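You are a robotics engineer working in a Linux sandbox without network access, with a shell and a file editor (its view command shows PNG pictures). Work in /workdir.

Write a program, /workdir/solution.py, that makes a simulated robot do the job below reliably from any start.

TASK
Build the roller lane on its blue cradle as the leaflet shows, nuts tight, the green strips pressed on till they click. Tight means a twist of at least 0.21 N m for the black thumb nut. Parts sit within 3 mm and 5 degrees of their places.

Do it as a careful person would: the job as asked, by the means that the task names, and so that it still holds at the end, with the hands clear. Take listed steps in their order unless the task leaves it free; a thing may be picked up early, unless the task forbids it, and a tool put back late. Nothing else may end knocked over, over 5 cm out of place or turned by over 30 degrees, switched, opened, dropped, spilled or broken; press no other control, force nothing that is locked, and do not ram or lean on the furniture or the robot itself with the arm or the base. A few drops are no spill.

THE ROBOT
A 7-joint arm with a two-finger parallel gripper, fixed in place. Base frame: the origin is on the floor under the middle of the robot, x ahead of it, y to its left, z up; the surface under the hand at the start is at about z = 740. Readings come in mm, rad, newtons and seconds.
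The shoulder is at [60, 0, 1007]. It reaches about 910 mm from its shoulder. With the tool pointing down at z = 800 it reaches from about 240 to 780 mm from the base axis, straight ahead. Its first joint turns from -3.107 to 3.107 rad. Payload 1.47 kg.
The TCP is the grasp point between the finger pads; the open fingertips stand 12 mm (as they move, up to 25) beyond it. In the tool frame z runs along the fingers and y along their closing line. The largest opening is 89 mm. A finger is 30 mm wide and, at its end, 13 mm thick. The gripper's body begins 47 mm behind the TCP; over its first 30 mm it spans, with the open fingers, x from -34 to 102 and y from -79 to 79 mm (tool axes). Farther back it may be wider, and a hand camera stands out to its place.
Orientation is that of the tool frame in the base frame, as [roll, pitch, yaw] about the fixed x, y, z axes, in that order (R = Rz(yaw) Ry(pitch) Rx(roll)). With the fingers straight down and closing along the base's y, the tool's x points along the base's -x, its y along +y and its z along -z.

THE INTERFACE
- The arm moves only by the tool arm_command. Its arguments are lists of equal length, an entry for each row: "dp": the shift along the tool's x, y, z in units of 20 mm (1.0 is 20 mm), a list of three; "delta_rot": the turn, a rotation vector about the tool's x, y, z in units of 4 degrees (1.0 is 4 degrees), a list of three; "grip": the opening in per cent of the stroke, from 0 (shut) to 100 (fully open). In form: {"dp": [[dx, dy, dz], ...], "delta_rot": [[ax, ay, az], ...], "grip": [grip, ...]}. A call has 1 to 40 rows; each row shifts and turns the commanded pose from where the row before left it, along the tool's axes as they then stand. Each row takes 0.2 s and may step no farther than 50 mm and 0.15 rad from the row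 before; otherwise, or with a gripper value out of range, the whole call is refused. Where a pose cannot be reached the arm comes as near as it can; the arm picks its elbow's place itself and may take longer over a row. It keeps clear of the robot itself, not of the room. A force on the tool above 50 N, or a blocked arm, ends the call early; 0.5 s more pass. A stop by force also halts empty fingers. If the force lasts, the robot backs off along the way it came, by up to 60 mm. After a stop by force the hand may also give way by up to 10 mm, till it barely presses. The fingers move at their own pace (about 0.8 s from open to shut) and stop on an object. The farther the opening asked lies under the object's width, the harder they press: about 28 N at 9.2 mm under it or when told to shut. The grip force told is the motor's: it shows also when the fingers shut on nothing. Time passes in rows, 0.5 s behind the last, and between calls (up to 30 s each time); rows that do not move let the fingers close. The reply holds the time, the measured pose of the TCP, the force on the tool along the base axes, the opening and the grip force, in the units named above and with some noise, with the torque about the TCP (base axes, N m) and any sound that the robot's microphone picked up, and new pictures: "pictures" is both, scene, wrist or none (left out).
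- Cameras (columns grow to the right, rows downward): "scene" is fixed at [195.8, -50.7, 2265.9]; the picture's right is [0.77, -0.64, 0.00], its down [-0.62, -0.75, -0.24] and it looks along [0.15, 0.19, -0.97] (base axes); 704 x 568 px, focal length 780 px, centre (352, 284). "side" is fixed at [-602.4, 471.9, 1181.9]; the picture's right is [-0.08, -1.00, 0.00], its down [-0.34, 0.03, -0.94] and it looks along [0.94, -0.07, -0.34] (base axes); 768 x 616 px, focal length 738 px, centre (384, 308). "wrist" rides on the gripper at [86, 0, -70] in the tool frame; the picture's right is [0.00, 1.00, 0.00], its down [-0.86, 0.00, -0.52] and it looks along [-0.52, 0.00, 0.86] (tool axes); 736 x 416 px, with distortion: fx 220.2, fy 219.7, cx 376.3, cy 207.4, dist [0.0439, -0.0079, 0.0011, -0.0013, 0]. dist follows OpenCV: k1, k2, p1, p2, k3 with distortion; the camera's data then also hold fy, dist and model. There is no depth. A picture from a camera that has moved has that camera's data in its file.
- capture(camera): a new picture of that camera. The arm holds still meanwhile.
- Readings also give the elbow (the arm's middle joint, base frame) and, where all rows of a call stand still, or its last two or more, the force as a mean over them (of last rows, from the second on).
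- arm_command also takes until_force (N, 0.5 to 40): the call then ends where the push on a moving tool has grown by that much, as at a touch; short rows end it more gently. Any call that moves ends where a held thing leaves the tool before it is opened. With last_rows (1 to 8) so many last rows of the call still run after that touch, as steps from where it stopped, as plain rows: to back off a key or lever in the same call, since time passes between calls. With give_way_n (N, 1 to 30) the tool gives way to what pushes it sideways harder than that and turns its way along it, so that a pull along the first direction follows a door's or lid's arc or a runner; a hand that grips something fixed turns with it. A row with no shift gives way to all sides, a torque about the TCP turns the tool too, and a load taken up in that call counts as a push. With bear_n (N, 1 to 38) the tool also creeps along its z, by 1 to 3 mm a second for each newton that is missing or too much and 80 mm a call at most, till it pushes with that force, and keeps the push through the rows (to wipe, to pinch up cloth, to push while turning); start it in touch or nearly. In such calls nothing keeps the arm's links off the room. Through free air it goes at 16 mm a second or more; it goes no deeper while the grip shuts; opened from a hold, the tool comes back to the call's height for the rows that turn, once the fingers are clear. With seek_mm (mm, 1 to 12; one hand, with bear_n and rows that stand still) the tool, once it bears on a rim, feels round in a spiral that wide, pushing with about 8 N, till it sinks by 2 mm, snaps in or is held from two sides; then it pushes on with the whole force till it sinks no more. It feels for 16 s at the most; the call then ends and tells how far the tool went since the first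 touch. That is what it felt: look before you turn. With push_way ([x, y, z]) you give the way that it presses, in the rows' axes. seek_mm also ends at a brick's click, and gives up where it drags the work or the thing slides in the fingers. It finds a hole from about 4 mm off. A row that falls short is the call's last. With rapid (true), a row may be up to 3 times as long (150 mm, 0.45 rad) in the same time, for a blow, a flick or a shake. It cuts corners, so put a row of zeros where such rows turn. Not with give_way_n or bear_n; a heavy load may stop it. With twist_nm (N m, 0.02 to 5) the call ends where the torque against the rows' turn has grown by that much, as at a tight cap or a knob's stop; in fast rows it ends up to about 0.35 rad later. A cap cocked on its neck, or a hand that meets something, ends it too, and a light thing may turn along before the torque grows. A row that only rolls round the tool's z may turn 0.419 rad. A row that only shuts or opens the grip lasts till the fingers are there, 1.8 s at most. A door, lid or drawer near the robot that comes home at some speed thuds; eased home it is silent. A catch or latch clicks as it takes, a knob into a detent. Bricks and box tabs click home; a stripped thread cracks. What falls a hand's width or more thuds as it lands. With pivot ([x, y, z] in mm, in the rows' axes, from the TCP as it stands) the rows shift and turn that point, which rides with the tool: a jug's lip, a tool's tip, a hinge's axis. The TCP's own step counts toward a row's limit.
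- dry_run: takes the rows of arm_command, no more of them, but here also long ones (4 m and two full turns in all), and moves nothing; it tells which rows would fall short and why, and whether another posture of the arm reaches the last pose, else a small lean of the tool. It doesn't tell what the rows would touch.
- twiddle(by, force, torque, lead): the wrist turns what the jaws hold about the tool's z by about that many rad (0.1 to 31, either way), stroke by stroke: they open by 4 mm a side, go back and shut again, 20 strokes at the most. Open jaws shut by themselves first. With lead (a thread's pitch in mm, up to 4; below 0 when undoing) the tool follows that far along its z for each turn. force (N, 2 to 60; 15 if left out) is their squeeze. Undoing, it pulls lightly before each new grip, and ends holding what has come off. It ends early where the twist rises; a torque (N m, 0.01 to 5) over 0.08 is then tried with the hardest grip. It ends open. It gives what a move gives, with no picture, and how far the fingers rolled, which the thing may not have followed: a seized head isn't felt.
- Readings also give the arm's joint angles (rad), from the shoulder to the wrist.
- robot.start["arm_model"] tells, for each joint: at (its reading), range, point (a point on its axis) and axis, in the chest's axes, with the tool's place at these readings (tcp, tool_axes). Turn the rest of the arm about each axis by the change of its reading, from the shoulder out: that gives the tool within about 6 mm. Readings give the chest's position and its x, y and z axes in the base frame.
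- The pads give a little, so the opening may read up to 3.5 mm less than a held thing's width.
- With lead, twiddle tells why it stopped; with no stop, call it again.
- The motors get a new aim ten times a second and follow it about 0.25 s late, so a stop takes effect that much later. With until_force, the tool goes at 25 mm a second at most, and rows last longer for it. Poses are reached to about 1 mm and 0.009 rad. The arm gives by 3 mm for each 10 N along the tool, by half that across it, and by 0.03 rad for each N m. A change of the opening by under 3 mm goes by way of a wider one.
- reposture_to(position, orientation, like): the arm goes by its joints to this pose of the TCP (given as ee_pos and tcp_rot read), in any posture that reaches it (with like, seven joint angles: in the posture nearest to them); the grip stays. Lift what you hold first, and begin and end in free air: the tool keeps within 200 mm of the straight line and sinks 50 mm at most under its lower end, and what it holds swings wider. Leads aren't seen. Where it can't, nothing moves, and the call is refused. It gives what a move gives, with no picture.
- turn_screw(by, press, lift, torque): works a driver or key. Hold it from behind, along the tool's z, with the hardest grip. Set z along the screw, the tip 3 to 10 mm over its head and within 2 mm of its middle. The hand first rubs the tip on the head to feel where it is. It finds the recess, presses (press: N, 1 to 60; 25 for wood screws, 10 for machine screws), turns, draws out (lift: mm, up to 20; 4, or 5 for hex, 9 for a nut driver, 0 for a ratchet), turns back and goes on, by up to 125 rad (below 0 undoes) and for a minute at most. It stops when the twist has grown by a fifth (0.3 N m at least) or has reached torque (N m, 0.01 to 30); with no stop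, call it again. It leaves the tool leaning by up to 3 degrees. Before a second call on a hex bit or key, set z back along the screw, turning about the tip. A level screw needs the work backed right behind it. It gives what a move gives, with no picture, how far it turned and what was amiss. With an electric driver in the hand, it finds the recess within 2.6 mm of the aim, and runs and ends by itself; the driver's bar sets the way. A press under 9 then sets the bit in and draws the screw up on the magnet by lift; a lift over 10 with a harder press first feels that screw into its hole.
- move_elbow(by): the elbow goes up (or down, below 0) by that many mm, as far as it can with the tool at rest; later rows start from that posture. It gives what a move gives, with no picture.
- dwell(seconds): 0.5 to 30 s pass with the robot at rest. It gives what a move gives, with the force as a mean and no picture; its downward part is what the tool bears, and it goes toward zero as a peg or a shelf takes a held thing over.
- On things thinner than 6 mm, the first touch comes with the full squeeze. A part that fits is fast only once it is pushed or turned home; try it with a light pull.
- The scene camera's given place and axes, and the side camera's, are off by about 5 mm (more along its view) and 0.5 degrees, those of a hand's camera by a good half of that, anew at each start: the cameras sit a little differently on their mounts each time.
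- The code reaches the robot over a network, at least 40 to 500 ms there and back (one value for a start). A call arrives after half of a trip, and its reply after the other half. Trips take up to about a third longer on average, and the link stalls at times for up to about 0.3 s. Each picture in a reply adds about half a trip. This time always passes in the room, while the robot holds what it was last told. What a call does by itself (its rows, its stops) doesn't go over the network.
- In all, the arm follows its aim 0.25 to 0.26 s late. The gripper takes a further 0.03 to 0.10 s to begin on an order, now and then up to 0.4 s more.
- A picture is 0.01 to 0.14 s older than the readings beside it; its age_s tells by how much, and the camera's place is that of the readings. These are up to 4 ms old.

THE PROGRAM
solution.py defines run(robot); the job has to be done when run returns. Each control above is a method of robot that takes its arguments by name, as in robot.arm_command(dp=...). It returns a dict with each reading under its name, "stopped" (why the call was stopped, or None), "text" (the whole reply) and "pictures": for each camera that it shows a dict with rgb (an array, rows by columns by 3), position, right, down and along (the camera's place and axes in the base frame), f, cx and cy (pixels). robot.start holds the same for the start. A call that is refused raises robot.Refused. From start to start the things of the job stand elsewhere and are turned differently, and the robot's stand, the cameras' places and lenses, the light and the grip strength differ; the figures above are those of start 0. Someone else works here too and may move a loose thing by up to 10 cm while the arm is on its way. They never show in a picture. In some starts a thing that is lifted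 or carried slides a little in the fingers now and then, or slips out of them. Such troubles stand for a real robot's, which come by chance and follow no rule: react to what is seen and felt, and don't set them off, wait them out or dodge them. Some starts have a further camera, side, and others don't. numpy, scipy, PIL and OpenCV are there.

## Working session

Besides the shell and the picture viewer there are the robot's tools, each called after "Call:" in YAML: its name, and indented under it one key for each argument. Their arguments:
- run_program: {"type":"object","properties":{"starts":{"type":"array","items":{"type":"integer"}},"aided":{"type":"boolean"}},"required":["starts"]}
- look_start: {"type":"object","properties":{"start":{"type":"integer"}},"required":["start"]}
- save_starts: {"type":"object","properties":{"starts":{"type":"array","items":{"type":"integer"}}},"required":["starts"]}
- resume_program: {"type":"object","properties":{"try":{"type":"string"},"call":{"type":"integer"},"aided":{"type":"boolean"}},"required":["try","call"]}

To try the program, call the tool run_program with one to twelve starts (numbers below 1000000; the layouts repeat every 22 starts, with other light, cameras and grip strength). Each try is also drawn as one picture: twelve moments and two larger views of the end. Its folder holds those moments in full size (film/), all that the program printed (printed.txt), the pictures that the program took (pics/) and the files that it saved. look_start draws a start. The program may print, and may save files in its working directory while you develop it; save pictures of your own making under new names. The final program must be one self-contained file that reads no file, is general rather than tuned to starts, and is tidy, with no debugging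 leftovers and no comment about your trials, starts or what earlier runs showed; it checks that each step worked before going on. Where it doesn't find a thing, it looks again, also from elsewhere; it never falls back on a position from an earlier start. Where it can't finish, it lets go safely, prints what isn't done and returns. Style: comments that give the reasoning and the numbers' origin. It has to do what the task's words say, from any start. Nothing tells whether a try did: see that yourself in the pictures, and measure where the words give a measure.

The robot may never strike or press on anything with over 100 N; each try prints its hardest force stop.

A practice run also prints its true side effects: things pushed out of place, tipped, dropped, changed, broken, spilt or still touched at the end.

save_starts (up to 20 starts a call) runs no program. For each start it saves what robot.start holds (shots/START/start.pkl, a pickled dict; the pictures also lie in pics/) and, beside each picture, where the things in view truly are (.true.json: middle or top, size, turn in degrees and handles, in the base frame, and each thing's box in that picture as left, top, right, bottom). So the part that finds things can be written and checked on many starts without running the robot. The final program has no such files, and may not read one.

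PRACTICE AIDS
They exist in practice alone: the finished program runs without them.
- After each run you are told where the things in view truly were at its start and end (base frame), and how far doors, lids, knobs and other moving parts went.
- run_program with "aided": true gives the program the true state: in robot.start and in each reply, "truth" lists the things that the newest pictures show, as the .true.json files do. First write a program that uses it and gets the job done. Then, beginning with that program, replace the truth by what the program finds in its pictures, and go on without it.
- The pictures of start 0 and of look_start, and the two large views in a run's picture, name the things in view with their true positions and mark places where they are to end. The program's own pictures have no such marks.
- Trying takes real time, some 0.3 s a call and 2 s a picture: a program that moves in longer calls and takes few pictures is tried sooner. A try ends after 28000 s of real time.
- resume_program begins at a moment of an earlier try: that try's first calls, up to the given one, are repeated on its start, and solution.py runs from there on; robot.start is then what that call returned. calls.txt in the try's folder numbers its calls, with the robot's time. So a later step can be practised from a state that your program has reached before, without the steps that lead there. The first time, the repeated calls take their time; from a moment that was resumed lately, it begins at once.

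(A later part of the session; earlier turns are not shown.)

```bash
cd /workdir && cat src/70_hand.py
```

```text
# ---------------------------------------------------------------- looking, carrying and gripping

FLATTEST = -np.cos(np.radians(59))                  # leaning more, the gripper's body would touch the bench
AWKWARD = 6.0                                       # a grasp that costs more only lays the part down in the open
RISKY = 16.0                                        # one that costs more than this may shoot it out of the pads


@dataclasses.dataclass
class Grasp:
    cost: float
    tool: np.ndarray           # where the hand shuts
    grip: np.ndarray           # the tool's pose in the part's frame once it has shut
    width: int                 # of the part between the pads
    opening: int
    goal: np.ndarray           # where the part is to go


class Worker:
    """The arm and the hand camera at the bench."""

    def __init__(self, robot):
        self.robot, self.arm, self.bench, self.camera = robot, Arm(robot), Bench(), Camera()
        self.kin, self.cradle = self.arm.kin, None
        self.held, self.grip, self.width, self.origin = None, None, None, None
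        self.doubted = np.eye(4)                       # where a part last seemed to have gone from under the hand

    # -- getting about

    def bodies(self):
        """The shapes that move with the tool, each with its pose in the tool frame."""
        return [(hand(round(self.arm.width)), np.eye(4))] + ([(self.held.kind.shape, inv(self.grip))] if self.held else [])

    def travel(self, goal):
        """Up, across and down, as low as passes everything: what slips from there does not fall far."""
        bench, start, bodies = self.bench, self.arm.aim, self.bodies()
        margin = 14 if self.held else 6                # a held part may have slid down or tipped

        def over(T, height):
            return lifted(T, max(0, BENCH + height - min(bottom(s, T @ D) for s, D in bodies)))

        # At 50 mm it passes over a nut that someone has moved, and at 80 mm over any part.
        for over_cradle, height in itertools.product((False, True), range(50, 320, 15)):
            A, B = over(start, height), over(goal, height)
            # Over the cradle there is room to turn even a rail round.
            hub = [frame((*bench.site[:2, 3], T[2, 3]), T[:3, :3]) for T in (A, B)] if over_cradle else []
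            stops = [A] + hub + [B]
            way = [T for P, Q in zip(stops, stops[1:]) for T in self.kin.between(P, Q, 15, 4, self.arm.roll)]
            if all(bench.room(s, T @ D, self.held, margin) >= margin for T in way[::-4] + way for s, D in bodies) \
                    and all(self.kin.solve(T) is not None for T in way[::-8]):
                for T in stops + [over(goal, min(height, 80))]:
                    if distance(T, self.arm.aim) > 0.2 or angle_between(T, self.arm.aim) > 0.1:
                        self.arm.move(T, 25 if self.held else 40)
                return self.arm.lower(self.arm.aim[2, 3] - goal[2, 3])
        raise Trouble("there is no clear way")

    def unwind(self):
        """The arm picks its elbow's place itself, and near the robot may wind its first, third and fifth joints
        up against each other.  Beyond a quarter turn it does not come back, and loses reach."""
        if max(np.abs(self.arm.reply["joint angles"])[[2, 4]]) > 1.3 and self.cradle:
            arm, middle = self.arm, self.cradle.middle
            high = hand_down(middle + 280 * UP, self.toward_robot(middle))      # the tool strays as the posture changes
            try:
                self.travel(high)
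            except Trouble:                            # folded up against the robot, it can still go up and outward
                way = 150 * UP + 100 * unit((arm.pose[:3, 3] - self.kin.shoulder) * (1, 1, 0))
                arm.move(frame(way) @ arm.aim, 20)
            arm.repose(high)

    def capture(self):
        picture = self.robot.capture(camera="wrist")["pictures"]["wrist"]
        return View(picture, self.camera, (hand(round(self.arm.width)), self.arm.pose))

    def look(self, point, facing, away, side=0.0, leans=(0, 15, 30, 40, -15, -30), high=12):
        """A view, as a list, of the point from `away` mm; empty if the arm gets to no such place.

        The fingers fill the picture's lower part, so the point is put `high` degrees over its middle."""
        self.unwind()
        eye = apply(spin(1, high - CAMERA_SLANT), (0, side, -away))
        for lean in leans:
            T = hand_down(point, facing, lean) @ frame(eye - CAMERA_AT)
            # A wrist that is nearly straight may flip over.
            if self.kin.reaches(T, bend=0.15) and self.bench.room(hand(round(self.arm.width)), T, most=20) >= 20:
                with contextlib.suppress(Trouble):
                    self.travel(T)
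                    return [self.capture()]
        return []

    def toward_robot(self, point):
        return self.kin.bearing(point) + 180

    def look_about(self, point, away):
        """Views of the point from three places in a triangle, so that any edge is seen from two sides."""
        facing = self.toward_robot(point)
        for away in (away, away + 50):
            views = self.look(point, facing, away, leans=(36, 28, 20), high=24) or self.look(point, facing, away, leans=(-22,))
            views += self.look(point, facing, away, -0.35 * away) + self.look(point, facing, away, 0.35 * away)
            if len(views) > 1:
                return views
        raise Trouble("the camera does not get there")

    def look_closely(self, thing, away=175):
        return self.look_about(thing.middle, away + 0.3 * thing.kind.shape.radius)

    # -- finding things

    def spot_cradle(self, views, near):
        """The cradle's pose if the views show it within 300 mm of that frame, else None."""
        for _, T in Plan(views, near, (-300, 300), (-300, 300)).candidates(CRADLE, np.eye(4), 10, 360, 1):
            T = fit(CRADLE, T, views, LEVEL)
            if match(CRADLE, T, views)[0] > 0.5:
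                return T
        return None

    def find_cradle(self):
        """Seeks the cradle in the start's pictures, else from a ring of places, and takes a look at it."""
        start, kin = self.robot.start, self.kin
        views = [View(picture, Camera(), (hand(round(start["width"])), pose_of(start)) if name == "wrist" else None)
                 for name, picture in start["pictures"].items()]
        # Nothing is known yet of what stands on the bench; the leaflet, 264 mm high, is the tallest thing.
        self.arm.move(lifted(self.arm.aim, max(1, BENCH + 310 - self.arm.aim[2, 3])))
        self.arm.jaws(0)
        self.bench.site = shift(*self.arm.aim[:2, 3], BENCH)
        for bearing in (None, 0, 45, -45, 90):
            if bearing is not None:
                point = apply(shift(*kin.shoulder[:2], BENCH) @ spin(2, bearing), (450, 0, 0))
                views = self.look(point, bearing + 180, 380, leans=(15, 30))
            plan = Plan(views, shift(*kin.shoulder[:2], BENCH), (-400, 800), (-800, 800), 5.0)
            for _, guess in plan.candidates(CRADLE, np.eye(4), 10, 360, 1) if views else ():
                above = self.look(guess[:3, 3], self.toward_robot(guess[:3, 3]), 380, leans=(15, 30, 0))
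                T = self.spot_cradle(above, guess) if above else None
                if T is not None:
                    return T
        raise Trouble("the cradle was not found")

    def track_cradle(self, views):
        """The cradle stands loose: it creeps as parts go on, and someone may move it.  What is on it goes along."""
        bench, cradle = self.bench, self.cradle
        T, agreement = bench.follow(cradle, views, 4)
        if agreement < 0.4:
            views = self.look_about(cradle.middle, 290)
            T, agreement = bench.follow(cradle, views, 10)
            T = T if agreement >= 0.4 else self.spot_cradle(views, cradle.pose)
        if T is None:
            raise Trouble("the cradle was not found")
        motion = T @ inv(cradle.pose)
        for thing in bench.things:
            if thing.fitted:
                thing.pose = motion @ thing.pose

    def overview(self):
        """Views of the whole bench from high up, which keeps the hand over the leaflet."""
        views = []
        for x, y in ((-380, 0), (-380, 210), (0, 190), (380, 210), (380, 0), (0, 0)):
            point = apply(self.bench.site, (x, y, 0))
            for nearer in (0, 80, 160):
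                aim = point + nearer * unit((self.kin.shoulder - point) * (1, 1, 0))
                view = self.look(aim, self.toward_robot(aim), 375, leans=(18, 30, 0))
                views += view
                if view:
                    break
        return views

    def survey(self):
        """Finds the cradle, sets the hand camera right by it, and finds all the other things."""
        bench, cradle = self.bench, self.find_cradle()
        bench.site = cradle if apply(inv(cradle), self.kin.shoulder)[1] < 0 else cradle @ spin(2, 180)
        self.arm.repose(self.arm.aim)
        views = self.overview()
        # Seen from all round, an error of the camera's mount shows apart from the cradle's own place.
        point = apply(cradle, (20, 0, 16))
        for turn, lean in ((-125, 0), (-65, 25), (0, -10), (65, 25), (125, 0)):
            views += self.look(point, self.toward_robot(point) + turn, 215, leans=(lean, 10))
        cradle = fit(CRADLE, fit(CRADLE, cradle, views, LEVEL), views, LEVEL, reach=5, calibrate=True)
        if min(match(CRADLE, cradle, [view])[0] for view in views[-5:]) < 0.5:
            self.camera.mount = np.zeros(6)
            raise Trouble("the cradle did not stay in its place")
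        self.cradle = Thing(CRADLES, cradle, fitted=True)
        bench.things.append(self.cradle)
        bench.discover(bench.plan_of(views))
        bench.chart(views)
        # The hand could run into a thing that it does not know of.
        if any(map(bench.missing, SOUGHT)):
            self.search()

    def search(self, near=None):
        """Looks for what is missing: about the place where it was last known, then all over the bench."""
        bench, doubtful = self.bench, []
        self.arm.jaws(0)
        for point in ([] if near is None else [near]) + [None]:
            views = self.overview() if point is None else self.look_about(np.r_[point[:2], BENCH], 270)
            bench.recheck(views, point)
            plan = bench.plan_of(views, point)
            bench.discover(plan, [LEAFLETS, TRAYS])
            # It may lie among other things, or in an odd pose, so a part is believed only from close by.
            for kind in bench.lacking():
                for _, guess in bench.guesses(kind, plan, anywhere=True)[:2 if point is not None else 4]:
                    with contextlib.suppress(Trouble):
                        if bench.missing(kind):
                            close = bench.plan_of(self.look_closely(guess), guess.middle, 60 + kind.shape.radius)
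                            doubtful += bench.discover(close, [kind], anywhere=True)
            if not bench.lacking():
                return
        # It is nowhere to be seen clearly, so it is likeliest where it is half hidden or in deep shade.
        for quality, thing in sorted(doubtful, key=lambda d: -d[0]):
            if quality > thing.kind.least / 2 and bench.missing(thing.kind) and self.plan(thing, [thing.pose], RISKY):
                bench.things.append(thing)

    def lose(self, thing, why):
        """Forgets where a thing was and seeks it; the step then starts afresh."""
        self.bench.things.remove(thing)
        self.search(thing.middle)
        raise Trouble(f"the {thing.kind.name} {why}")

    # -- picking up

    def plan(self, thing, goals, worst=np.inf):
        """The best grasp with which the thing can be taken from where it lies to one of the goals, or None."""
        kind, bench, kin = thing.kind, self.bench, self.kin
        near = [(shape, inv(T)) for shape, T in bench.shapes(thing) if gap(shape, T, kind.shape, thing.pose, 45) < 45]
        lies = bench.room(kind.shape, lifted(thing.pose, 2), thing, 0)

        def room(opening, T):
            return min(bench.room(hand(opening), lifted(T, dz), thing) for dz in (0, 12, 30))

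        @functools.lru_cache(maxsize=None)
        def goal_for(i):
            _, grip, width = kind.grips[i]
            # The goals come best first, but one that spares the last joint a quarter turn moves up by 20.
            for k in sorted(range(len(goals)), key=lambda k: k + 10 * (abs(kin.roll(goals[k] @ grip)) // 45)):
                T = goals[k] @ grip
                need = 0.5 if T[2, 2] < FLATTEST else 5.5          # a hand that is nearly level comes down on its side
                if T[2, 2] < -0.1 and kin.reaches(T) and room(min(width + 6, STROKE), T) > need:
                    return goals[k]
            return None

        best = None
        for cost, i, twist, opening in kind.options:
            if cost >= worst:
                break
            _, grip, width = kind.grips[i]
            tool = thing.pose @ twist @ grip
            cost += abs(kin.roll(tool)) / 100 + 3 * sum(distance(tool, T) < 8 for T in thing.tried)
            # The quick tests come first.
            if cost >= worst or tool[2, 2] > FLATTEST or bottom(hand(opening), tool) < BENCH + 0.5 \
                    or any(shape.gap(apply(D @ tool, fingers(opening)), 1) < 0.5 for shape, D in near) \
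                    or goal_for(i) is None or not kin.reaches(tool) or not kin.reaches(lifted(tool, 60)):
                continue
            spare = min(room(opening, tool), *(bench.room(s, tool, thing) for s in (hand(width), jaw_space(opening))))
            # A part that the pads turn must have room for that.
            cost += 2 * max(3.5 - spare, 0) + max(lies - bench.room(kind.shape, lifted(thing.pose @ twist, 2), thing, 0), 0)
            if spare > 0.5 and cost < worst and gap(hand(opening), tool, kind.shape, thing.pose) > 0.5:
                best, worst = Grasp(cost, tool, grip, width, opening, goal_for(i)), cost
        return best

    def hover(self, thing, grasp):
        """How far over the grasp the open fingers are clear of the thing's top."""
        return apply(thing.pose, thing.kind.shape.hull)[:, 2].max() + 10 - bottom(hand(grasp.opening), grasp.tool)

    def approach(self, thing, goals, worst):
        """Measures the thing anew and brings the open hand over it.  Tells the grasp, if there is one."""
        arm, bench, kind = self.arm, self.bench, thing.kind
        arm.jaws(kind.grips[0][2] + 12)
        views = self.look_closely(thing)
        self.unwind()
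        arm.repose(arm.aim)
        pose, agreement = bench.measure(thing, views)
        if agreement < 0.35:
            self.lose(thing, "was not where it had been")
        thing.pose = pose
        if bench.recheck(views, thing.middle):
            self.search(thing.middle)
        grasp = self.plan(thing, goals, worst)
        if grasp is None:
            return None
        arm.jaws(grasp.opening)
        self.travel(lifted(grasp.tool, self.hover(thing, grasp)))
        # Someone may have moved it while the hand was on its way.  If it was then found at the same
        # place again, the hand's shade had only made it seem so.
        views.append(self.capture())
        seen, agreement = bench.follow(thing, views[-1:], 15)
        if (agreement < 0.4 or distance(seen, pose) > 5 or angle_between(seen, pose) > 5) \
                and distance(pose, self.doubted) > 5:
            self.doubted = pose
            self.lose(thing, "was not under the hand")
        thing.pose = bench.measure(thing, views, 4)[0]
        grasp.tool = thing.pose @ inv(pose) @ grasp.tool
        return grasp

    def pick(self, thing, goals, worst=np.inf):
        """Takes the thing up so that it can go to one of the goals, and tells which; None if no grasp allows that."""
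        arm, kind, grasp = self.arm, thing.kind, self.approach(thing, goals, worst)
        if grasp is None:
            return None
        rise = self.hover(thing, grasp)
        arm.settle(lifted(grasp.tool, rise - 6))
        thing.tried.append(grasp.tool)
        arm.lower(rise - 6)
        arm.jaws(0)
        # The pads centre the part and square it to them; along them it stays as it lay.
        slack = (inv(grasp.tool) @ arm.pose)[:3, 3]
        self.held, self.width, self.origin = thing, grasp.width, thing.pose
        self.grip = grasp.grip @ shift(slack[0], 0, slack[2])
        self.check_hold()
        # Straight out of its holder or notch.  No part weighs over 3 N, so one that pulls back is fast.
        if arm.feel(45 if kind is STOPS else 20, 9, 5) and self.holds():
            thing.fast = True
            self.let_go()
            raise Trouble(f"the {kind.name} is held fast")
        self.check_hold()
        thing.tried.clear()
        return grasp.goal

    def holds(self):
        # The pads give, so the opening reads up to 3.5 mm less than the part's width.
        return max(self.width - 4, 1.5) < self.arm.width < self.width + 2.5

    def check_hold(self):
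        self.held.pose = self.arm.pose @ inv(self.grip)
        if not self.holds():
            raise Trouble(f"the {self.held.kind.name} is not in the fingers")

    def carry(self, goal, height):
        """Brings the held part over its goal, and sees there how it sits in the fingers by now."""
        self.travel(lifted(goal, height) @ self.grip)
        self.check_hold()
        view, shape = self.capture(), self.held.kind.shape
        # The camera looks along a rail or strip, which hides a slide.  The seat levels those by touch.
        if shape.radius < 100:
            slide = slide_in_fingers(shape, self.held.pose, self.arm.pose @ shift(z=17), view)
            if np.linalg.norm(slide[:3, 3]) > 1.6 or angle_between(slide, np.eye(4)) > 2.5:    # less is noise
                self.grip = self.grip @ shift(z=17) @ inv(slide) @ shift(z=-17)
        return view

    def let_go(self):
        """Opens just enough to free the part, and draws the fingers back."""
        thing, self.held = self.held, None
        thing.pose = self.arm.pose @ inv(self.grip)
        self.arm.jaws(min(self.width + 6, STROKE))
        self.arm.move(self.arm.aim @ shift(z=-30), 8)

    def put_down(self, goal):
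        """Sets the held part down by feel."""
        height = 35 if self.held.kind is STOPS else 20                     # clear of its holder or of a notch
        self.carry(goal, height)
        self.arm.settle(lifted(goal, height - 4) @ self.grip)
        self.arm.feel(-height - 2, 4, 2)
        self.check_hold()
        self.let_go()

    def drag(self, thing):
        """Draws a part that the fingers cannot get round into the open, with the shut fingertips on its top."""
        arm, bench, start = self.arm, self.bench, thing.pose
        body, ways = apply(start, thing.kind.shape.corners[0]), bench.ways_out(thing)
        top = np.r_[body[:, :2].mean(0), body[:, 2].max() + tip_depth(0)]

        def frees(way):
            thing.pose = frame(way[0]) @ start
            grasp, thing.pose = self.plan(thing, [thing.pose], AWKWARD), start
            return grasp is not None

        for way, stroke in itertools.chain(filter(frees, ways), ways):
            for x, y, turn in itertools.product(both_ways((0, 5, 9)), both_ways((0, 5, 9)), (0, 90, 180, 270)):
                T = hand_down(top, heading(way) + turn) @ shift(x, y)
                path = [T] + self.kin.between(T, frame(stroke) @ T, 10)
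                # What rolls must stay under the fingertips, which together measure 30 by 26 mm.
                if (np.abs(apply(inv(path[-1]), top + way)[:2]) < (14, 12)).all() \
                        and all(bench.room(hand(0), P, thing) > 1.5 for P in path) \
                        and self.kin.reaches(T) and self.kin.reaches(path[-1]):
                    arm.jaws(0)
                    self.travel(lifted(T, 15))
                    arm.settle(lifted(T, 12))
                    arm.feel(-25, 3)
                    arm.wipe(stroke, 5)
                    arm.move(lifted(arm.aim, 30), 8)
                    thing.pose = frame(way) @ start
                    return
        raise Trouble(f"there is no way to get at the {thing.kind.name}")

    def put_by(self, thing):
        """Moves a thing to a free spot near the robot; one that has fallen over, upright if that can be done."""
        kind, shoulder = thing.kind, self.kin.shoulder
        rests = {NUTS: [np.eye(4), LYING_NUT], STRIPS: [np.eye(4), LYING_STRIP], STOPS: [LYING_STOP]}
        for rest in rests.get(kind, [kind.rests[0][0]]):
            # With its top to one side, a lying part is taken next by a hand that leans sideways, which suits the wrist.
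            spots = [T for T in self.bench.free_spots(thing, rest, self.cradle.pose, shoulder)
                     if rest[2, 2] > 0.9 or abs(T[:2, 2] @ unit(shoulder[:2] - T[:2, 3])) < 0.45]
            goal = self.pick(thing, spots, RISKY)
            if goal is not None:
                thing.put_by = True
                return self.put_down(goal)
        self.drag(thing)
        raise Trouble(f"the {kind.name} had to be drawn into the open")

    def empty_hand(self):
        """After a mishap: puts a part back where it was taken from, or seeks the one that was lost."""
        thing = self.held
        if thing is not None and self.holds():
            self.put_down(self.origin)
        elif thing is not None:
            self.let_go()
            self.bench.things.remove(thing)
            self.search(thing.middle)
```

```bash
cd /workdir && cat src/80_build.py
```

```text
# ---------------------------------------------------------------- building the lane

THREAD_PITCH = 1.25            # M8; a nut sinks by this much in a turn
TIGHT = (0.31, 0.31, 0.27)     # N m: the 0.21 asked and room for the reading's noise; less if the pads slip first
TRIES = 12                     # for each part


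def sits(thing, seat, slack=0.0):
    """Whether the thing is in its seat, or at most `slack` over it.

    Studs, slots and the pocket leave a part 1 mm of play, and one that has missed them lies at least
    5 mm off.  The limits lie between the two, as pictures tell a place to about 1.5 mm."""
    off = inv(seat) @ thing.pose
    axis = 2 if thing.kind is NUTS else 0              # a nut or a roller may stand at any turn about its own axis
    aligned = off[axis, axis] if len(thing.kind.turns) == 1 else abs(off[axis, axis])
    return np.linalg.norm(off[:2, 3]) < 4 and -4 < off[2, 3] < slack + 3 and aligned > np.cos(np.radians(4)) \
        and (off[2, 2] > 0.99 or thing.kind in (WHITES, REDS))


class Builder(Worker):
    """The leaflet's steps, each checked before the next."""

    def __init__(self, robot):
        super().__init__(robot)
        self.parts = [None] * len(STEPS)               # the thing that each step has built in
        self.amiss = False                             # the last try failed, so the cradle is measured anew

    def seat(self, step):
        return self.cradle.pose @ STEPS[step][1]

    def clear_lane(self):
        """Puts by whatever would be in the way of the lane, or could hardly be got at beside it."""
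        bench = self.bench
        for thing in bench.loose():
            if thing.kind is RAILS or thing not in bench.things \
                    or gap(thing.kind.shape, thing.pose, LANE, self.cradle.pose, 45) >= 45:
                continue
            turn = max(step for step, (kind, _) in enumerate(STEPS) if kind is thing.kind)
            ghosts = [Thing(STEPS[step][0], self.seat(step)) for step in range(turn)]
            in_the_way = any(gap(thing.kind.shape, thing.pose, t.kind.shape, t.pose) < 5 for t in ghosts)
            bench.things += ghosts
            grasp = None if in_the_way else self.plan(thing, [thing.pose], 2 * AWKWARD)
            del bench.things[-len(ghosts):]
            if grasp is None or grasp.cost > AWKWARD and self.plan(thing, [thing.pose], grasp.cost - 2):
                self.put_by(thing)

    def insert(self, seat):
        """Lowers the held part into its seat by feel; where it is caught, tries a little to the side."""
        arm, thing, kind = self.arm, self.held, self.held.kind
        agreement, share = self.bench.match(self.cradle, [self.carry(seat, kind.entry + 14)])
        if share > 0.12 and agreement < 0.15 and not self.amiss:
            raise Trouble("the cradle is not where it was")
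        clear = kind.entry + 9                         # allows for a slide in the fingers that was not seen

        def height():
            self.check_hold()
            return thing.pose[2, 3] - seat[2, 3]

        for x, y in kind.probes:
            arm.settle(lifted(seat @ shift(x, y), clear) @ self.grip, 6)
            arm.feel(-clear - 11, 10 if kind is STRIPS else 5)
            if kind.seek and kind.home < height() < clear:
                arm.seek(kind.seek)
                arm.feel(-max(height(), 0) - 4, 7)
            if kind is STRIPS:
                # One that has clicked also holds against a light pull; one that has not comes up with it.
                thing.fast = height() < kind.home and ("snap" in str(arm.reply.get("heard")) or arm.feel(6, 5))
                if thing.fast:
                    return
            elif height() < kind.home:
                return
            arm.move(lifted(arm.aim, clear - height()), 6)
        raise Trouble(f"the {kind.name} does not go into its seat")

    def roll(self, degrees, sink=0.0, **how):
        """Turns the tool about its own axis, in rows just under the 0.419 rad that are allowed."""
        n = int(abs(degrees) / 23) + 1
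        return self.arm.rows([self.arm.aim @ shift(z=sink * k / n) @ spin(2, degrees * k / n)
                              for k in range(1, n + 1)], **how)

    def tighten(self, nut):
        """Runs the nut down in long strokes with a light grip, then twists it tight."""
        arm = self.arm
        # The pads then cover 8 mm of the head, and stay over the rail's teeth till the nut is down.
        top = nut.pose[:3, 3] + 61 * UP
        T = hand_down(top, self.toward_robot(top))
        arm.jaws(39)
        self.travel(lifted(T, 25))
        arm.settle(lifted(T, 15))
        arm.lower(15)
        for _ in range(9):                             # 7.4 mm of thread are 7.4 strokes of 290 degrees
            self.roll(-145 - arm.roll)
            # Asked 3.5 mm under the head's width, the pads slip on it before the thread can come to harm.
            arm.jaws(26.5)
            seated = self.roll(290, THREAD_PITCH * 290 / 360, twist_nm=0.1)
            arm.jaws(39)
            if seated:
                break
        self.roll(-60 - arm.roll)
        for torque in TIGHT:
            arm.note(self.robot.twiddle(by=20, force=15, torque=torque, lead=THREAD_PITCH))
            arm.aim, arm.opening = arm.pose, arm.width
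            nut.fast = "torque asked" in str(arm.reply["stopped"])
            if nut.fast:
                break
        arm.move(lifted(arm.aim, 30), 8)

    def inspect(self, thing, step):
        """Looks how the thing sits at its seat."""
        bench, kind = self.bench, thing.kind
        # It is sought first in the seat itself, turned the way it went in.
        turn = min(kind.turns, key=lambda turn: angle_between(self.seat(step) @ spin(2, turn), thing.pose))
        thing.pose = self.seat(step) @ spin(2, turn)
        for away in (170, 220):
            views = self.look_closely(thing, away)
            if kind in (RAILS, NUTS):
                self.track_cradle(views)
            thing.pose, agreement = bench.measure(thing, views)
            if agreement > 0.3 and sits(thing, self.seat(step)):
                return
        if agreement < 0.4:
            self.lose(thing, "is not in its seat")
        raise Trouble(f"the {kind.name} does not sit right")

    def check_rollers(self):
        """The strips will lock the rollers in, so first all must still be in their slots."""
        views = [view for x in (-80, 80) for view in self.look_about(apply(self.cradle.pose, (x, 0, 37)), 190)]
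        self.track_cradle(views)
        for step, thing in enumerate(self.parts):
            if STEPS[step][0] in (WHITES, REDS):
                thing.pose, agreement = self.bench.measure(thing, views, 4)
                if agreement < 0.3 or not sits(thing, self.seat(step)):
                    thing.fitted, self.parts[step] = False, None
                    self.inspect(thing, step)
                    thing.fitted, self.parts[step] = True, thing

    def stand_up(self, strip):
        """Stands a strip that has fallen over across the lane, on two nuts.

        That takes a quarter turn about its length and leaves the hand level, for which there is room
        only so high over the bench.  Let go 10 degrees short of upright, it settles by itself."""
        views = self.look_closely(strip)
        T = self.bench.measure(strip, views)[0]
        T = T if T[2, 1] > 0 else T @ spin(2, 180)
        # A seam runs along its flank 6 mm from the groove's side, which has to end up below.
        strip.pose = T @ (inv(LYING_STRIP) @ spin(2, 180) @ LYING_STRIP if np.argmax(seam_depths(T, views)) else np.eye(4))
        goal = self.pick(strip, [self.cradle.pose @ shift(x, y, 64) @ spin(2, yaw) @ spin(0, 10)
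                                 for x in (-100, 100) for y in (-30, 30) for yaw in (90, 270)], RISKY)
        if goal is None:
            self.put_by(strip)
            raise Trouble("the strip had to be laid down and taken anew")
        self.put_down(goal)
        strip.pose = goal @ spin(0, -10)

    def bring(self, step):
        """Fetches a part for the step, and leaves it in its seat."""
        kind, seat = STEPS[step][0], self.seat(step)
        parts = sorted(self.bench.loose(kind), key=lambda t: np.linalg.norm(t.middle - seat[:3, 3]))
        if not parts:
            raise Trouble(f"no {kind.name} was found")
        seats = [seat @ spin(2, turn) for turn in kind.turns]
        # A part that lies on the lane must go first.  Else one with a plain grasp does, which frees the others.
        if gap(kind.shape, parts[0].pose, LANE, self.cradle.pose) > 0:
            grasps = [self.plan(t, seats, AWKWARD) for t in parts]
            parts = [parts[np.argmin([max(g.cost, 2) if g else np.inf for g in grasps])]]
        thing = parts[0]
        if kind is STRIPS and thing.pose[2, 2] < 0.7:
            self.stand_up(thing)
        goal = self.pick(thing, seats, np.inf if thing.put_by or kind is STOPS else AWKWARD)
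        if goal is None:
            self.put_by(thing)
            raise Trouble(f"the {kind.name} had to be laid down and taken anew")
        self.insert(goal)
        self.let_go()
        # The seat has centred it, but only the touch has told its height.
        thing.pose = lifted(goal, max(thing.pose[2, 3] - goal[2, 3], 7 if kind is NUTS else 0))
        return thing

    def install(self, step):
        """One try at a step."""
        bench, kind = self.bench, STEPS[step][0]
        if bench.missing(kind):
            self.search()
        if kind is RAILS:
            self.clear_lane()
        for other in bench.loose():
            if other.kind is not kind and gap(other.kind.shape, other.pose, kind.shape, self.seat(step)) < 5:
                self.put_by(other)
        if kind is STRIPS and STEPS[step - 1][0] is not STRIPS:
            self.check_rollers()
        # After a mishap the part may be in place already, or the nut on its thread.
        there = [t for t in bench.loose(kind)
                 if sits(t, self.seat(step), 8 if kind is NUTS else 0) and (t.fast or kind is not STRIPS)]
        thing = there[0] if there else self.bring(step)
        if kind is NUTS:
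            self.tighten(thing)
        self.inspect(thing, step)
        if kind is NUTS and not thing.fast:
            raise Trouble("the nut does not get tight")
        thing.fitted, self.parts[step] = True, thing

    def build(self):
        """Goes on with the first step that is not done, and sets things right after each try that fails."""
        failures = collections.Counter()
        while None in self.parts and max(failures.values(), default=0) < TRIES:
            step = self.parts.index(None)
            try:
                self.empty_hand()
                if not self.cradle:
                    self.survey()
                elif self.amiss:
                    self.track_cradle(self.look_about(self.cradle.middle, 230))
                    if failures[step] in (3, 5):       # something may lie in the way that is thought to be elsewhere
                        self.search()
                self.install(step)
                self.amiss = False
            except (Trouble, self.robot.Refused) as trouble:
                print(f"Part {step + 1} ({STEPS[step][0].name}): {trouble}.")
                failures[step] += 1
                self.amiss = True

    def withdraw(self):
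        """Leaves the hand empty and well over the bench."""
        with contextlib.suppress(Trouble, self.robot.Refused):
            if self.held and self.holds():
                self.put_down(self.origin)
        with contextlib.suppress(Trouble, self.robot.Refused):
            if self.held:
                self.arm.feel(BENCH - self.held.pose[2, 3], 4, 4)
                self.let_go()
            self.arm.move(lifted(self.arm.aim, max(1, BENCH + 200 - self.arm.aim[2, 3])))


def run(robot):
    builder = Builder(robot)
    builder.build()
    builder.withdraw()
    undone = [f"{step + 1} ({kind.name})" for step, (kind, _) in enumerate(STEPS) if not builder.parts[step]]
    print("Not done: parts " + ", ".join(undone) + "." if undone else "The lane is built.")
```

```bash
cd /workdir && cat src/40_arm.py src/50_kinds.py
```

```text
# ---------------------------------------------------------------- the arm

STROKE = 89.0
CAMERA_AT, CAMERA_SLANT = np.array([86.0, 0.0, -70.0]), 31         # in the tool frame, from the task


class Trouble(Exception):
    """A step did not work out.  It can be tried again after a new look."""


def tip_depth(width):
    """How far the fingertips stand beyond the TCP: they swing on 52.6 mm links, deepest at 20 mm."""
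    return 25.2 - 52.6 + np.sqrt(52.6 ** 2 - ((width - 20) / 2) ** 2)


@functools.lru_cache(maxsize=None)
def hand(width):
    """The gripper at that opening: fingers, knuckles and links, then its body and the camera."""
    h, t = width / 2, tip_depth(width)
    return Shape(boxes=mirrored([(-15, 15, h, h + 13, t - 42, t), (-16, 16, h, h + 22, t - 52, t - 34),
                                 (-16, 16, 0.7 * h, 0.6 * h + 36, -60, t - 50)])
                 + [(-38, 38, -56, 56, -220, -47), (38, 106, -30, 30, -130, -54)])


@functools.lru_cache(maxsize=None)
def jaw_space(width):
    """The space between the pads, which they sweep as they shut."""
    return Shape(boxes=[(-15, 15, -width / 2, width / 2, tip_depth(width) - 40, tip_depth(width))])


@functools.lru_cache(maxsize=None)
def fingers(width):
    """Points on the last 40 mm of the fingers."""
    skin = hand(width).skin
    return skin[skin[:, 2] > tip_depth(width) - 40]


def hand_down(p, facing, lean=0.0):
    """The tool at p with its fingers down and its camera looking toward `facing` (degrees).

    A lean above 0 tips the fingers toward the camera's side, so that the camera looks more steeply down."""
    return frame(p) @ spin(2, facing) @ spin(1, 180 + lean)


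def pose_of(reply):
    return frame(reply["ee_pos"], Rotation.from_euler("xyz", reply["tcp_rot"]).as_matrix())


def wrapped(degrees):
    return (degrees + 180) % 360 - 180


class Kinematics:
    """The arm with its elbow straight above the line from shoulder to wrist (third joint at 0)."""

    def __init__(self, start):
        model, chest = start["arm_model"], np.array(start["chest position"])
        self.at, self.limits = np.array(model["at"]), np.array(model["range"])
        self.points, self.axes = np.array(model["point"]) + chest, unit(model["axis"])
        self.tool = frame(np.array(model["tcp"]) + chest,
                          Rotation.from_matrix(np.array(model["tool_axes"]).T).as_matrix())
        self.shoulder, self.wrist = self.points[0], apply(inv(self.tool), self.points[5])

    def bearing(self, p):
        return heading(p - self.shoulder)

    def roll(self, T):
        """About where the last joint stands at that pose (degrees): 0 when the camera faces the robot."""
        return wrapped(self.bearing(T[:3, 3]) - heading(T[:3, 1]) - 90)

    def forward(self, q):
        T, points, axes = np.eye(4), [], []
        turns = Rotation.from_rotvec(self.axes * (q - self.at)[:, None]).as_matrix()
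        for point, axis, R in zip(self.points, self.axes, turns):
            points.append(apply(T, point))
            axes.append(T[:3, :3] @ axis)
            T = T @ frame(point - R @ point, R)
        return T @ self.tool, np.array(points), np.array(axes)

    def solve(self, T):
        """Joint angles for a tool pose, or None near a joint's limit or full stretch."""
        # The sixth joint circles the tool's axis, and by the arm model gets 648 mm from the shoulder at most.
        x, y, z = apply(inv(T), self.shoulder)
        if np.hypot(np.hypot(x, y) - np.hypot(*self.wrist[:2]), z - self.wrist[2]) > 646:
            return None
        if np.linalg.norm((apply(T, (0, 0, -150)) - self.shoulder)[:2]) < 200:     # too near the robot's own body
            return None
        q = np.array([np.radians(self.bearing(T[:3, 3])), 0.3, 0, 1.8, 0, 1.0, np.radians(self.roll(T))])
        free = [0, 1, 3, 4, 5, 6]
        for _ in range(20):
            now, points, axes = self.forward(q)
            turn = Rotation.from_matrix(T[:3, :3] @ now[:3, :3].T).as_rotvec()
            error = np.r_[T[:3, 3] - now[:3, 3], 300 * turn]                   # a rad counts as 300 mm
            if np.linalg.norm(error) < 0.5:
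                inside = (q > self.limits[:, 0] + 0.08).all() and (q < self.limits[:, 1] - 0.08).all()
                return q if inside else None
            J = np.vstack([np.cross(axes, now[:3, 3] - points).T, 300 * axes.T])[:, free]
            d = np.linalg.solve(J.T @ J + 30 * np.eye(6), J.T @ error)
            q[free] += d / max(1.0, np.abs(d).max() / 0.4)
        return None

    def reaches(self, T, bend=-np.pi):
        """Whether the arm gets there with turning room left in its last joint, and its sixth bent by over `bend`.

        To bend the wrist backward, the arm swings its elbow round, unless it is well stretched and goes straight."""
        q = self.solve(T) if abs(self.roll(T)) < 135 else None
        if q is None or q[5] <= bend:
            return False
        forward, sideways = np.sin(q[5]) * np.cos(q[4]), np.sin(q[5]) * np.sin(q[4])
        return forward > -0.1 or abs(sideways) < 0.15 and q[3] < 2.5

    def between(self, A, B, step, turn=7.0, roll=None):
        """Poses on the straight way from A to B, turning the way round that the last joint allows."""
        sweep = wrapped(self.bearing(B[:3, 3]) - self.bearing(A[:3, 3]))
        yaw = sweep - self.roll(B) + (self.roll(A) if roll is None else roll + wrapped(self.roll(A) - roll))
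        tilt = Rotation.from_matrix((inv(A) @ spin(2, -yaw) @ B)[:3, :3]).as_rotvec()
        n = int(max(distance(A, B) / step, (abs(yaw) + np.degrees(np.linalg.norm(tilt))) / turn)) + 1
        return [frame(A[:3, 3] + t * (B[:3, 3] - A[:3, 3]),
                      spin(2, t * yaw)[:3, :3] @ A[:3, :3] @ Rotation.from_rotvec(t * tilt).as_matrix())
                for t in np.arange(1, n + 1) / n]


class Arm:
    """Moves in the base frame.  Rows count from the commanded pose, so that is tracked as `aim`."""

    def __init__(self, robot):
        self.robot, self.kin = robot, Kinematics(robot.start)
        self.note(robot.start)
        self.aim, self.opening = self.pose, self.width

    def note(self, reply):
        self.reply, self.pose, self.width = reply, pose_of(reply), reply["width"]
        self.roll = np.degrees(reply["joint angles"][6])

    def rows(self, poses, **how):
        """Runs through the poses, one a row; tells whether the robot ended the move early."""
        for i in range(0, len(poses), 40):
            part = poses[i:i + 40]
            steps = [inv(A) @ B for A, B in zip([self.aim] + part, part)]
            self.note(self.robot.arm_command(
                dp=[(D[:3, 3] / 20).tolist() for D in steps],
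                delta_rot=[(Rotation.from_matrix(D[:3, :3]).as_rotvec(degrees=True) / 4).tolist() for D in steps],
                grip=[100 * min(self.opening / STROKE, 1)] * len(steps), **how))
            if self.reply["stopped"] or distance(self.pose, part[-1]) > 12:
                # The aim is now where the tool got to.  On a straight way down, its line is known exactly.
                straight = "until_force" in how and angle_between(self.aim, part[-1]) < 0.1
                way = unit(part[-1][:3, 3] - self.aim[:3, 3])
                along = way * (way @ (self.pose[:3, 3] - self.aim[:3, 3]))
                self.aim = frame(along) @ self.aim if straight else self.pose
                return True
            self.aim = part[-1]
        return False

    def move(self, T, step=40.0):
        """A move through free air, of `step` mm in each 0.2 s."""
        if self.rows(self.kin.between(self.aim, T, step, roll=self.roll)):
            self.back_off(f"a move ended early ({self.reply['stopped'] or 'it fell short'})")

    def lower(self, depth):
        """Goes down where nothing should be in the way, ready to stop if something is."""
        end = self.aim[2, 3] - depth
        if depth > 0.5 and self.feel(-depth, 6, 2.5) and self.pose[2, 3] > end + 2.5:
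            self.back_off("the hand met something on its way down")

    def back_off(self, why):
        """Straight up is the one way that drags nothing along."""
        self.rows(self.kin.between(self.aim, lifted(self.aim, 40), 10))
        raise Trouble(why)

    def settle(self, T, step=15.0):
        """Goes to T.  A move lands up to 1 mm off, which the readings show, so it then makes up for that."""
        self.move(T, step)
        for _ in range(3):
            miss = (T[:3, 3] - self.pose[:3, 3]) * (1, 1, 0)
            if np.linalg.norm(miss) < 0.45:
                break
            self.move(frame(0.7 * miss) @ self.aim)

    def feel(self, dz, force, step=1.0):
        """Goes up or down by dz till the push on the tool has grown by `force`; tells whether it has."""
        return self.rows(self.kin.between(self.aim, lifted(self.aim, dz), step), until_force=force)

    def seek(self, reach):
        """Feels round for a hole under the held part, and pushes it in as far as it goes."""
        self.note(self.robot.arm_command(dp=[[0, 0, 0]] * 3, delta_rot=[[0, 0, 0]] * 3, grip=[0] * 3, bear_n=8,
                                         seek_mm=reach, push_way=(-UP @ self.aim[:3, :3]).tolist()))
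        self.aim = self.pose

    def wipe(self, way, force):
        """Moves by `way` while bearing down with that force."""
        self.rows([self.aim] * 3 + self.kin.between(self.aim, frame(way) @ self.aim, 7), bear_n=force)
        self.aim = self.pose

    def jaws(self, opening):
        self.opening = opening
        self.rows([self.aim])

    def repose(self, T):
        """Takes the plain posture at T, which also makes the aim exactly known again."""
        like = self.kin.solve(T)
        if like is not None:
            with contextlib.suppress(self.robot.Refused):
                self.note(self.robot.reposture_to(
                    position=T[:3, 3].tolist(), like=like.tolist(),
                    orientation=Rotation.from_matrix(T[:3, :3]).as_euler("xyz").tolist()))
                self.aim = T


# ---------------------------------------------------------------- how each part is found and handled

@dataclasses.dataclass(eq=False)
class Kind:
    name: str
    shape: Shape
    count: int = 1
    rests: tuple = ()          # poses in which it lies still, each with the height of the plane to seek it on
    span: int = 180            # degrees after which its outline from above repeats
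    twin: np.ndarray = None    # a motion that leaves that outline the same, though not the thing
    least: float = 0.28        # the least product of plan score and outline match that counts as found
    grips: tuple = ()          # (cost, pose of the tool in its frame, its thickness between the pads)
    twists: tuple = ()         # (cost, turn of the tool that the shutting pads take out again, play a side)
    turns: tuple = (0, 180)    # turns about the upright in which it fits its seat
    entry: float = 0.0         # height over its seat at which it first meets the lane
    home: float = 0.0          # stopped higher than this over its seat, it is caught on something
    probes: tuple = ()         # sideways shifts to try when it is caught
    seek: float = 0.0          # how far it may feel round for its hole or stud when it is caught

    def options(self):
        """Every grip with every twist, the cheapest first: cost, number of the grip, twist and opening."""
        return sorted(((cost + extra, i, twist, round(min(width + 2 * play, STROKE)))
                       for i, (cost, _, width) in enumerate(self.grips) for extra, twist, play in self.twists),
                      key=lambda option: option[0])


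def grips(width, about, lows, xs, pitches, corner=15.0, extra=0.0):
    """Grips across y of the part's frame `about`, with the fingertips' lowest corner at the heights `lows`.

    They may be moved along the part by xs and pitched, which reaches farther but holds worse."""
    return [(extra + 0.5 * (low - lows[0]) + abs(x) / 16 + abs(pitch) / 10,
             about @ hand_down((x, 0, low + corner * abs(np.sin(np.radians(pitch)))), yaw, pitch)
             @ shift(z=-tip_depth(width)), width)
            for low, x, pitch, yaw in itertools.product(lows, both_ways(xs), both_ways(pitches), (0, 180))]


def twists(line, rolls, skews, plays):
    """Turns of the tool about the gripped line and about the upright.  The pads turn the part to suit."""
    return [(abs(roll) / 5 + abs(skew) / 5 + k,
             frame(line) @ spin(2, skew) @ spin(0, roll) @ inv(frame(line)), play + 0.26 * abs(skew) + 0.0035 * skew ** 2)
            for roll, skew, (k, play) in itertools.product(both_ways(rolls), both_ways(skews), enumerate(plays))]


def both_ways(values):
    return sorted({sign * v for v in values for sign in (1, -1)}, key=abs)


def around(*radii):
    return [(0, 0)] + [(r * np.cos(t), r * np.sin(t)) for r in radii for t in np.arange(6) * np.pi / 3 + r]


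def rollers(name, shape, count):
    # The fingertips go 7.7 mm past the axis, which leaves them 3 mm over the bench.  The hubs pass
    # between the rails with 1 mm to spare at each end; else one lands on a slot, 11.5 mm too high.
    # One that lies close along the tray is taken by its end, or with the fingertips over the tray's floor.
    return Kind(name, shape, count, rests=[(shift(z=11), 16), (shift(z=37), 37), (shift(z=56), 56)], twin=shift(z=11),
                grips=grips(22, shift(), (-7.7, -5.5), (0, 14, 28), (10, 20, 30, 45))
                + grips(22, shift(), (-9,), (10, 24), (55,))
                + grips(22, shift(), (-7.7, -5.5, -3.5, -2), (0, 14, 28, 38, 47), (0,)),
                twists=twists((0, 0, 0), (0, 6, 12, 18), (0, 13, 26, 39, 50), (6, 3.5, 2)),
                entry=18, home=7, probes=[(x, 0) for x in both_ways((0, 0.6, 1.2, 2, 3.2))])


# How parts lie that have fallen over.  Taken with the tool leaning one way, and set down with it
# leaning the other way, they are upright again.
LYING_NUT = shift(-36.4, 0, 9.4) @ spin(1, 79.6)           # on the rims of its head and its stem
UPTURNED_NUT = shift(z=44) @ spin(1, 180)
LYING_STOP = shift(-45, 0, 7) @ spin(1, 90) @ spin(2, 90)
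LYING_STRIP = shift(0, 11, 5) @ spin(0, 90)
ROUND = range(0, 360, 30)

RAILS = Kind("rail", RAIL, 2, rests=[(shift(z=z), z + 2) for z in (0, 16, 34, 50)], twin=shift(y=-16) @ spin(2, 180),
             grips=grips(3, shift(y=-29.5), (8,), (0, 40), (0, 10, 20)),
             twists=twists((0, -29.5, 20), (0, 4, 8), (0,), (9, 4)),
             turns=(0,), entry=19, home=8, probes=around(1.2), seek=3.5)
# A nut slides down its stud to 7.4 mm over the rail, where the thread takes it.
NUTS = Kind("thumb nut", NUT, 4, span=360,
            rests=[(np.eye(4), 37), (shift(z=26.4), 63), (LYING_NUT, 15), (lifted(LYING_NUT, 16), 31),
                   (UPTURNED_NUT, 43), (lifted(UPTURNED_NUT, 12), 55)],
            grips=grips(30, shift(), (32.5,), (0,), (0, 10, 20, 30, 40), 0)
            + grips(30, inv(LYING_NUT), (5, 9, 11.5, 14), (0, 6, 12), (0, 10, 20), extra=3)
            + grips(19, inv(LYING_NUT) @ shift(-31), (5, 8, 10.5), (0, 5, 10), (0, 10, 20), extra=4)
            + grips(44, shift(z=22) @ spin(1, -90) @ spin(2, 90), (-5, -1, 3), (0, 5, 10), (0,), extra=5)
            + grips(19, inv(UPTURNED_NUT), (16,), (4,), (45,), extra=3),
            twists=[(k, spin(2, turn), play) for turn in ROUND for k, play in enumerate((8, 3, 1.5))],
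            turns=ROUND, entry=17, home=12, probes=around(1.2), seek=3.5)
WHITES, REDS = rollers("white roller", WHITE_ROLLER, 6), rollers("red roller", RED_ROLLER, 2)
# A strip's groove takes the rail from 1 mm off, and it clicks only within 3 mm of its place along it.
STRIPS = Kind("guide strip", STRIP, 2, rests=[(np.eye(4), 18), (LYING_STRIP, 8), (shift(z=64), 82)],
              grips=grips(10, shift(), (9,), (0, 30, 60), (0, 10, 20))
              + grips(22, inv(LYING_STRIP), (2,), (0, 45, 88), (0, 10, 20)),
              twists=twists((0, 0, 15), (0, 6), (0,), (8, 4)),
              entry=9, home=13,
              probes=sorted(itertools.product(both_ways((0, 3, 6, 9)), both_ways((0, 1, 2))),
                            key=lambda p: abs(p[0]) / 2.5 + abs(p[1]))[:17])
STOPS = Kind("end stop", STOP, 1, rests=[(shift(z=9), 60), (LYING_STOP, 10)], span=360, least=0.15,
             grips=grips(14, shift(), (48,), (0, 20), (0, 15, 30), 0)
             + grips(84, inv(LYING_STOP), (1.5,), (0,), (0, 40, 50), extra=3),
             twists=twists((0, 0, 56), (0,), (0,), (8, 4)), entry=21, home=12, probes=around(1.2), seek=3.5)
CRADLES, HOLDERS = Kind("cradle", CRADLE), Kind("holder", HOLDER)
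TRAYS = Kind("tray", TRAY, rests=[(np.eye(4), 9)], least=0.08)
LEAFLETS = Kind("leaflet", LEAFLET, rests=[(LEAFLET_LEAN, 0)], least=0.18,
                twin=inv(LEAFLET_LEAN) @ shift(y=143) @ spin(2, 180) @ LEAFLET_LEAN)
# Big pale things come first, so that their corners are not taken for rollers.
SOUGHT = [RAILS, LEAFLETS, STRIPS, STOPS, REDS, WHITES, NUTS, TRAYS]

# The leaflet's steps 2 to 7, with each part's seat in the cradle's frame.  The nuts go crosswise.
STEPS = ([(RAILS, spin(2, side) @ shift(0, 79, 16)) for side in (0, 180)]
         + [(NUTS, shift(x, y, 19)) for x, y in STUDS]
         + [(kind, shift(x, 0, 37) @ spin(2, 90)) for x, kind in zip(SLOTS, [WHITES] * 4 + [REDS, WHITES, WHITES, REDS])]
         + [(STRIPS, shift(0, y, 44)) for y in (49.5, -49.5)]
         + [(STOPS, shift(178.6, 0, 7.5) @ spin(2, 90))])
LANE = Shape(boxes=[(-162, 162, -98, 98, 0, 66), (162, 192, -44, 44, 0, 74)])       # the room that it takes up
```

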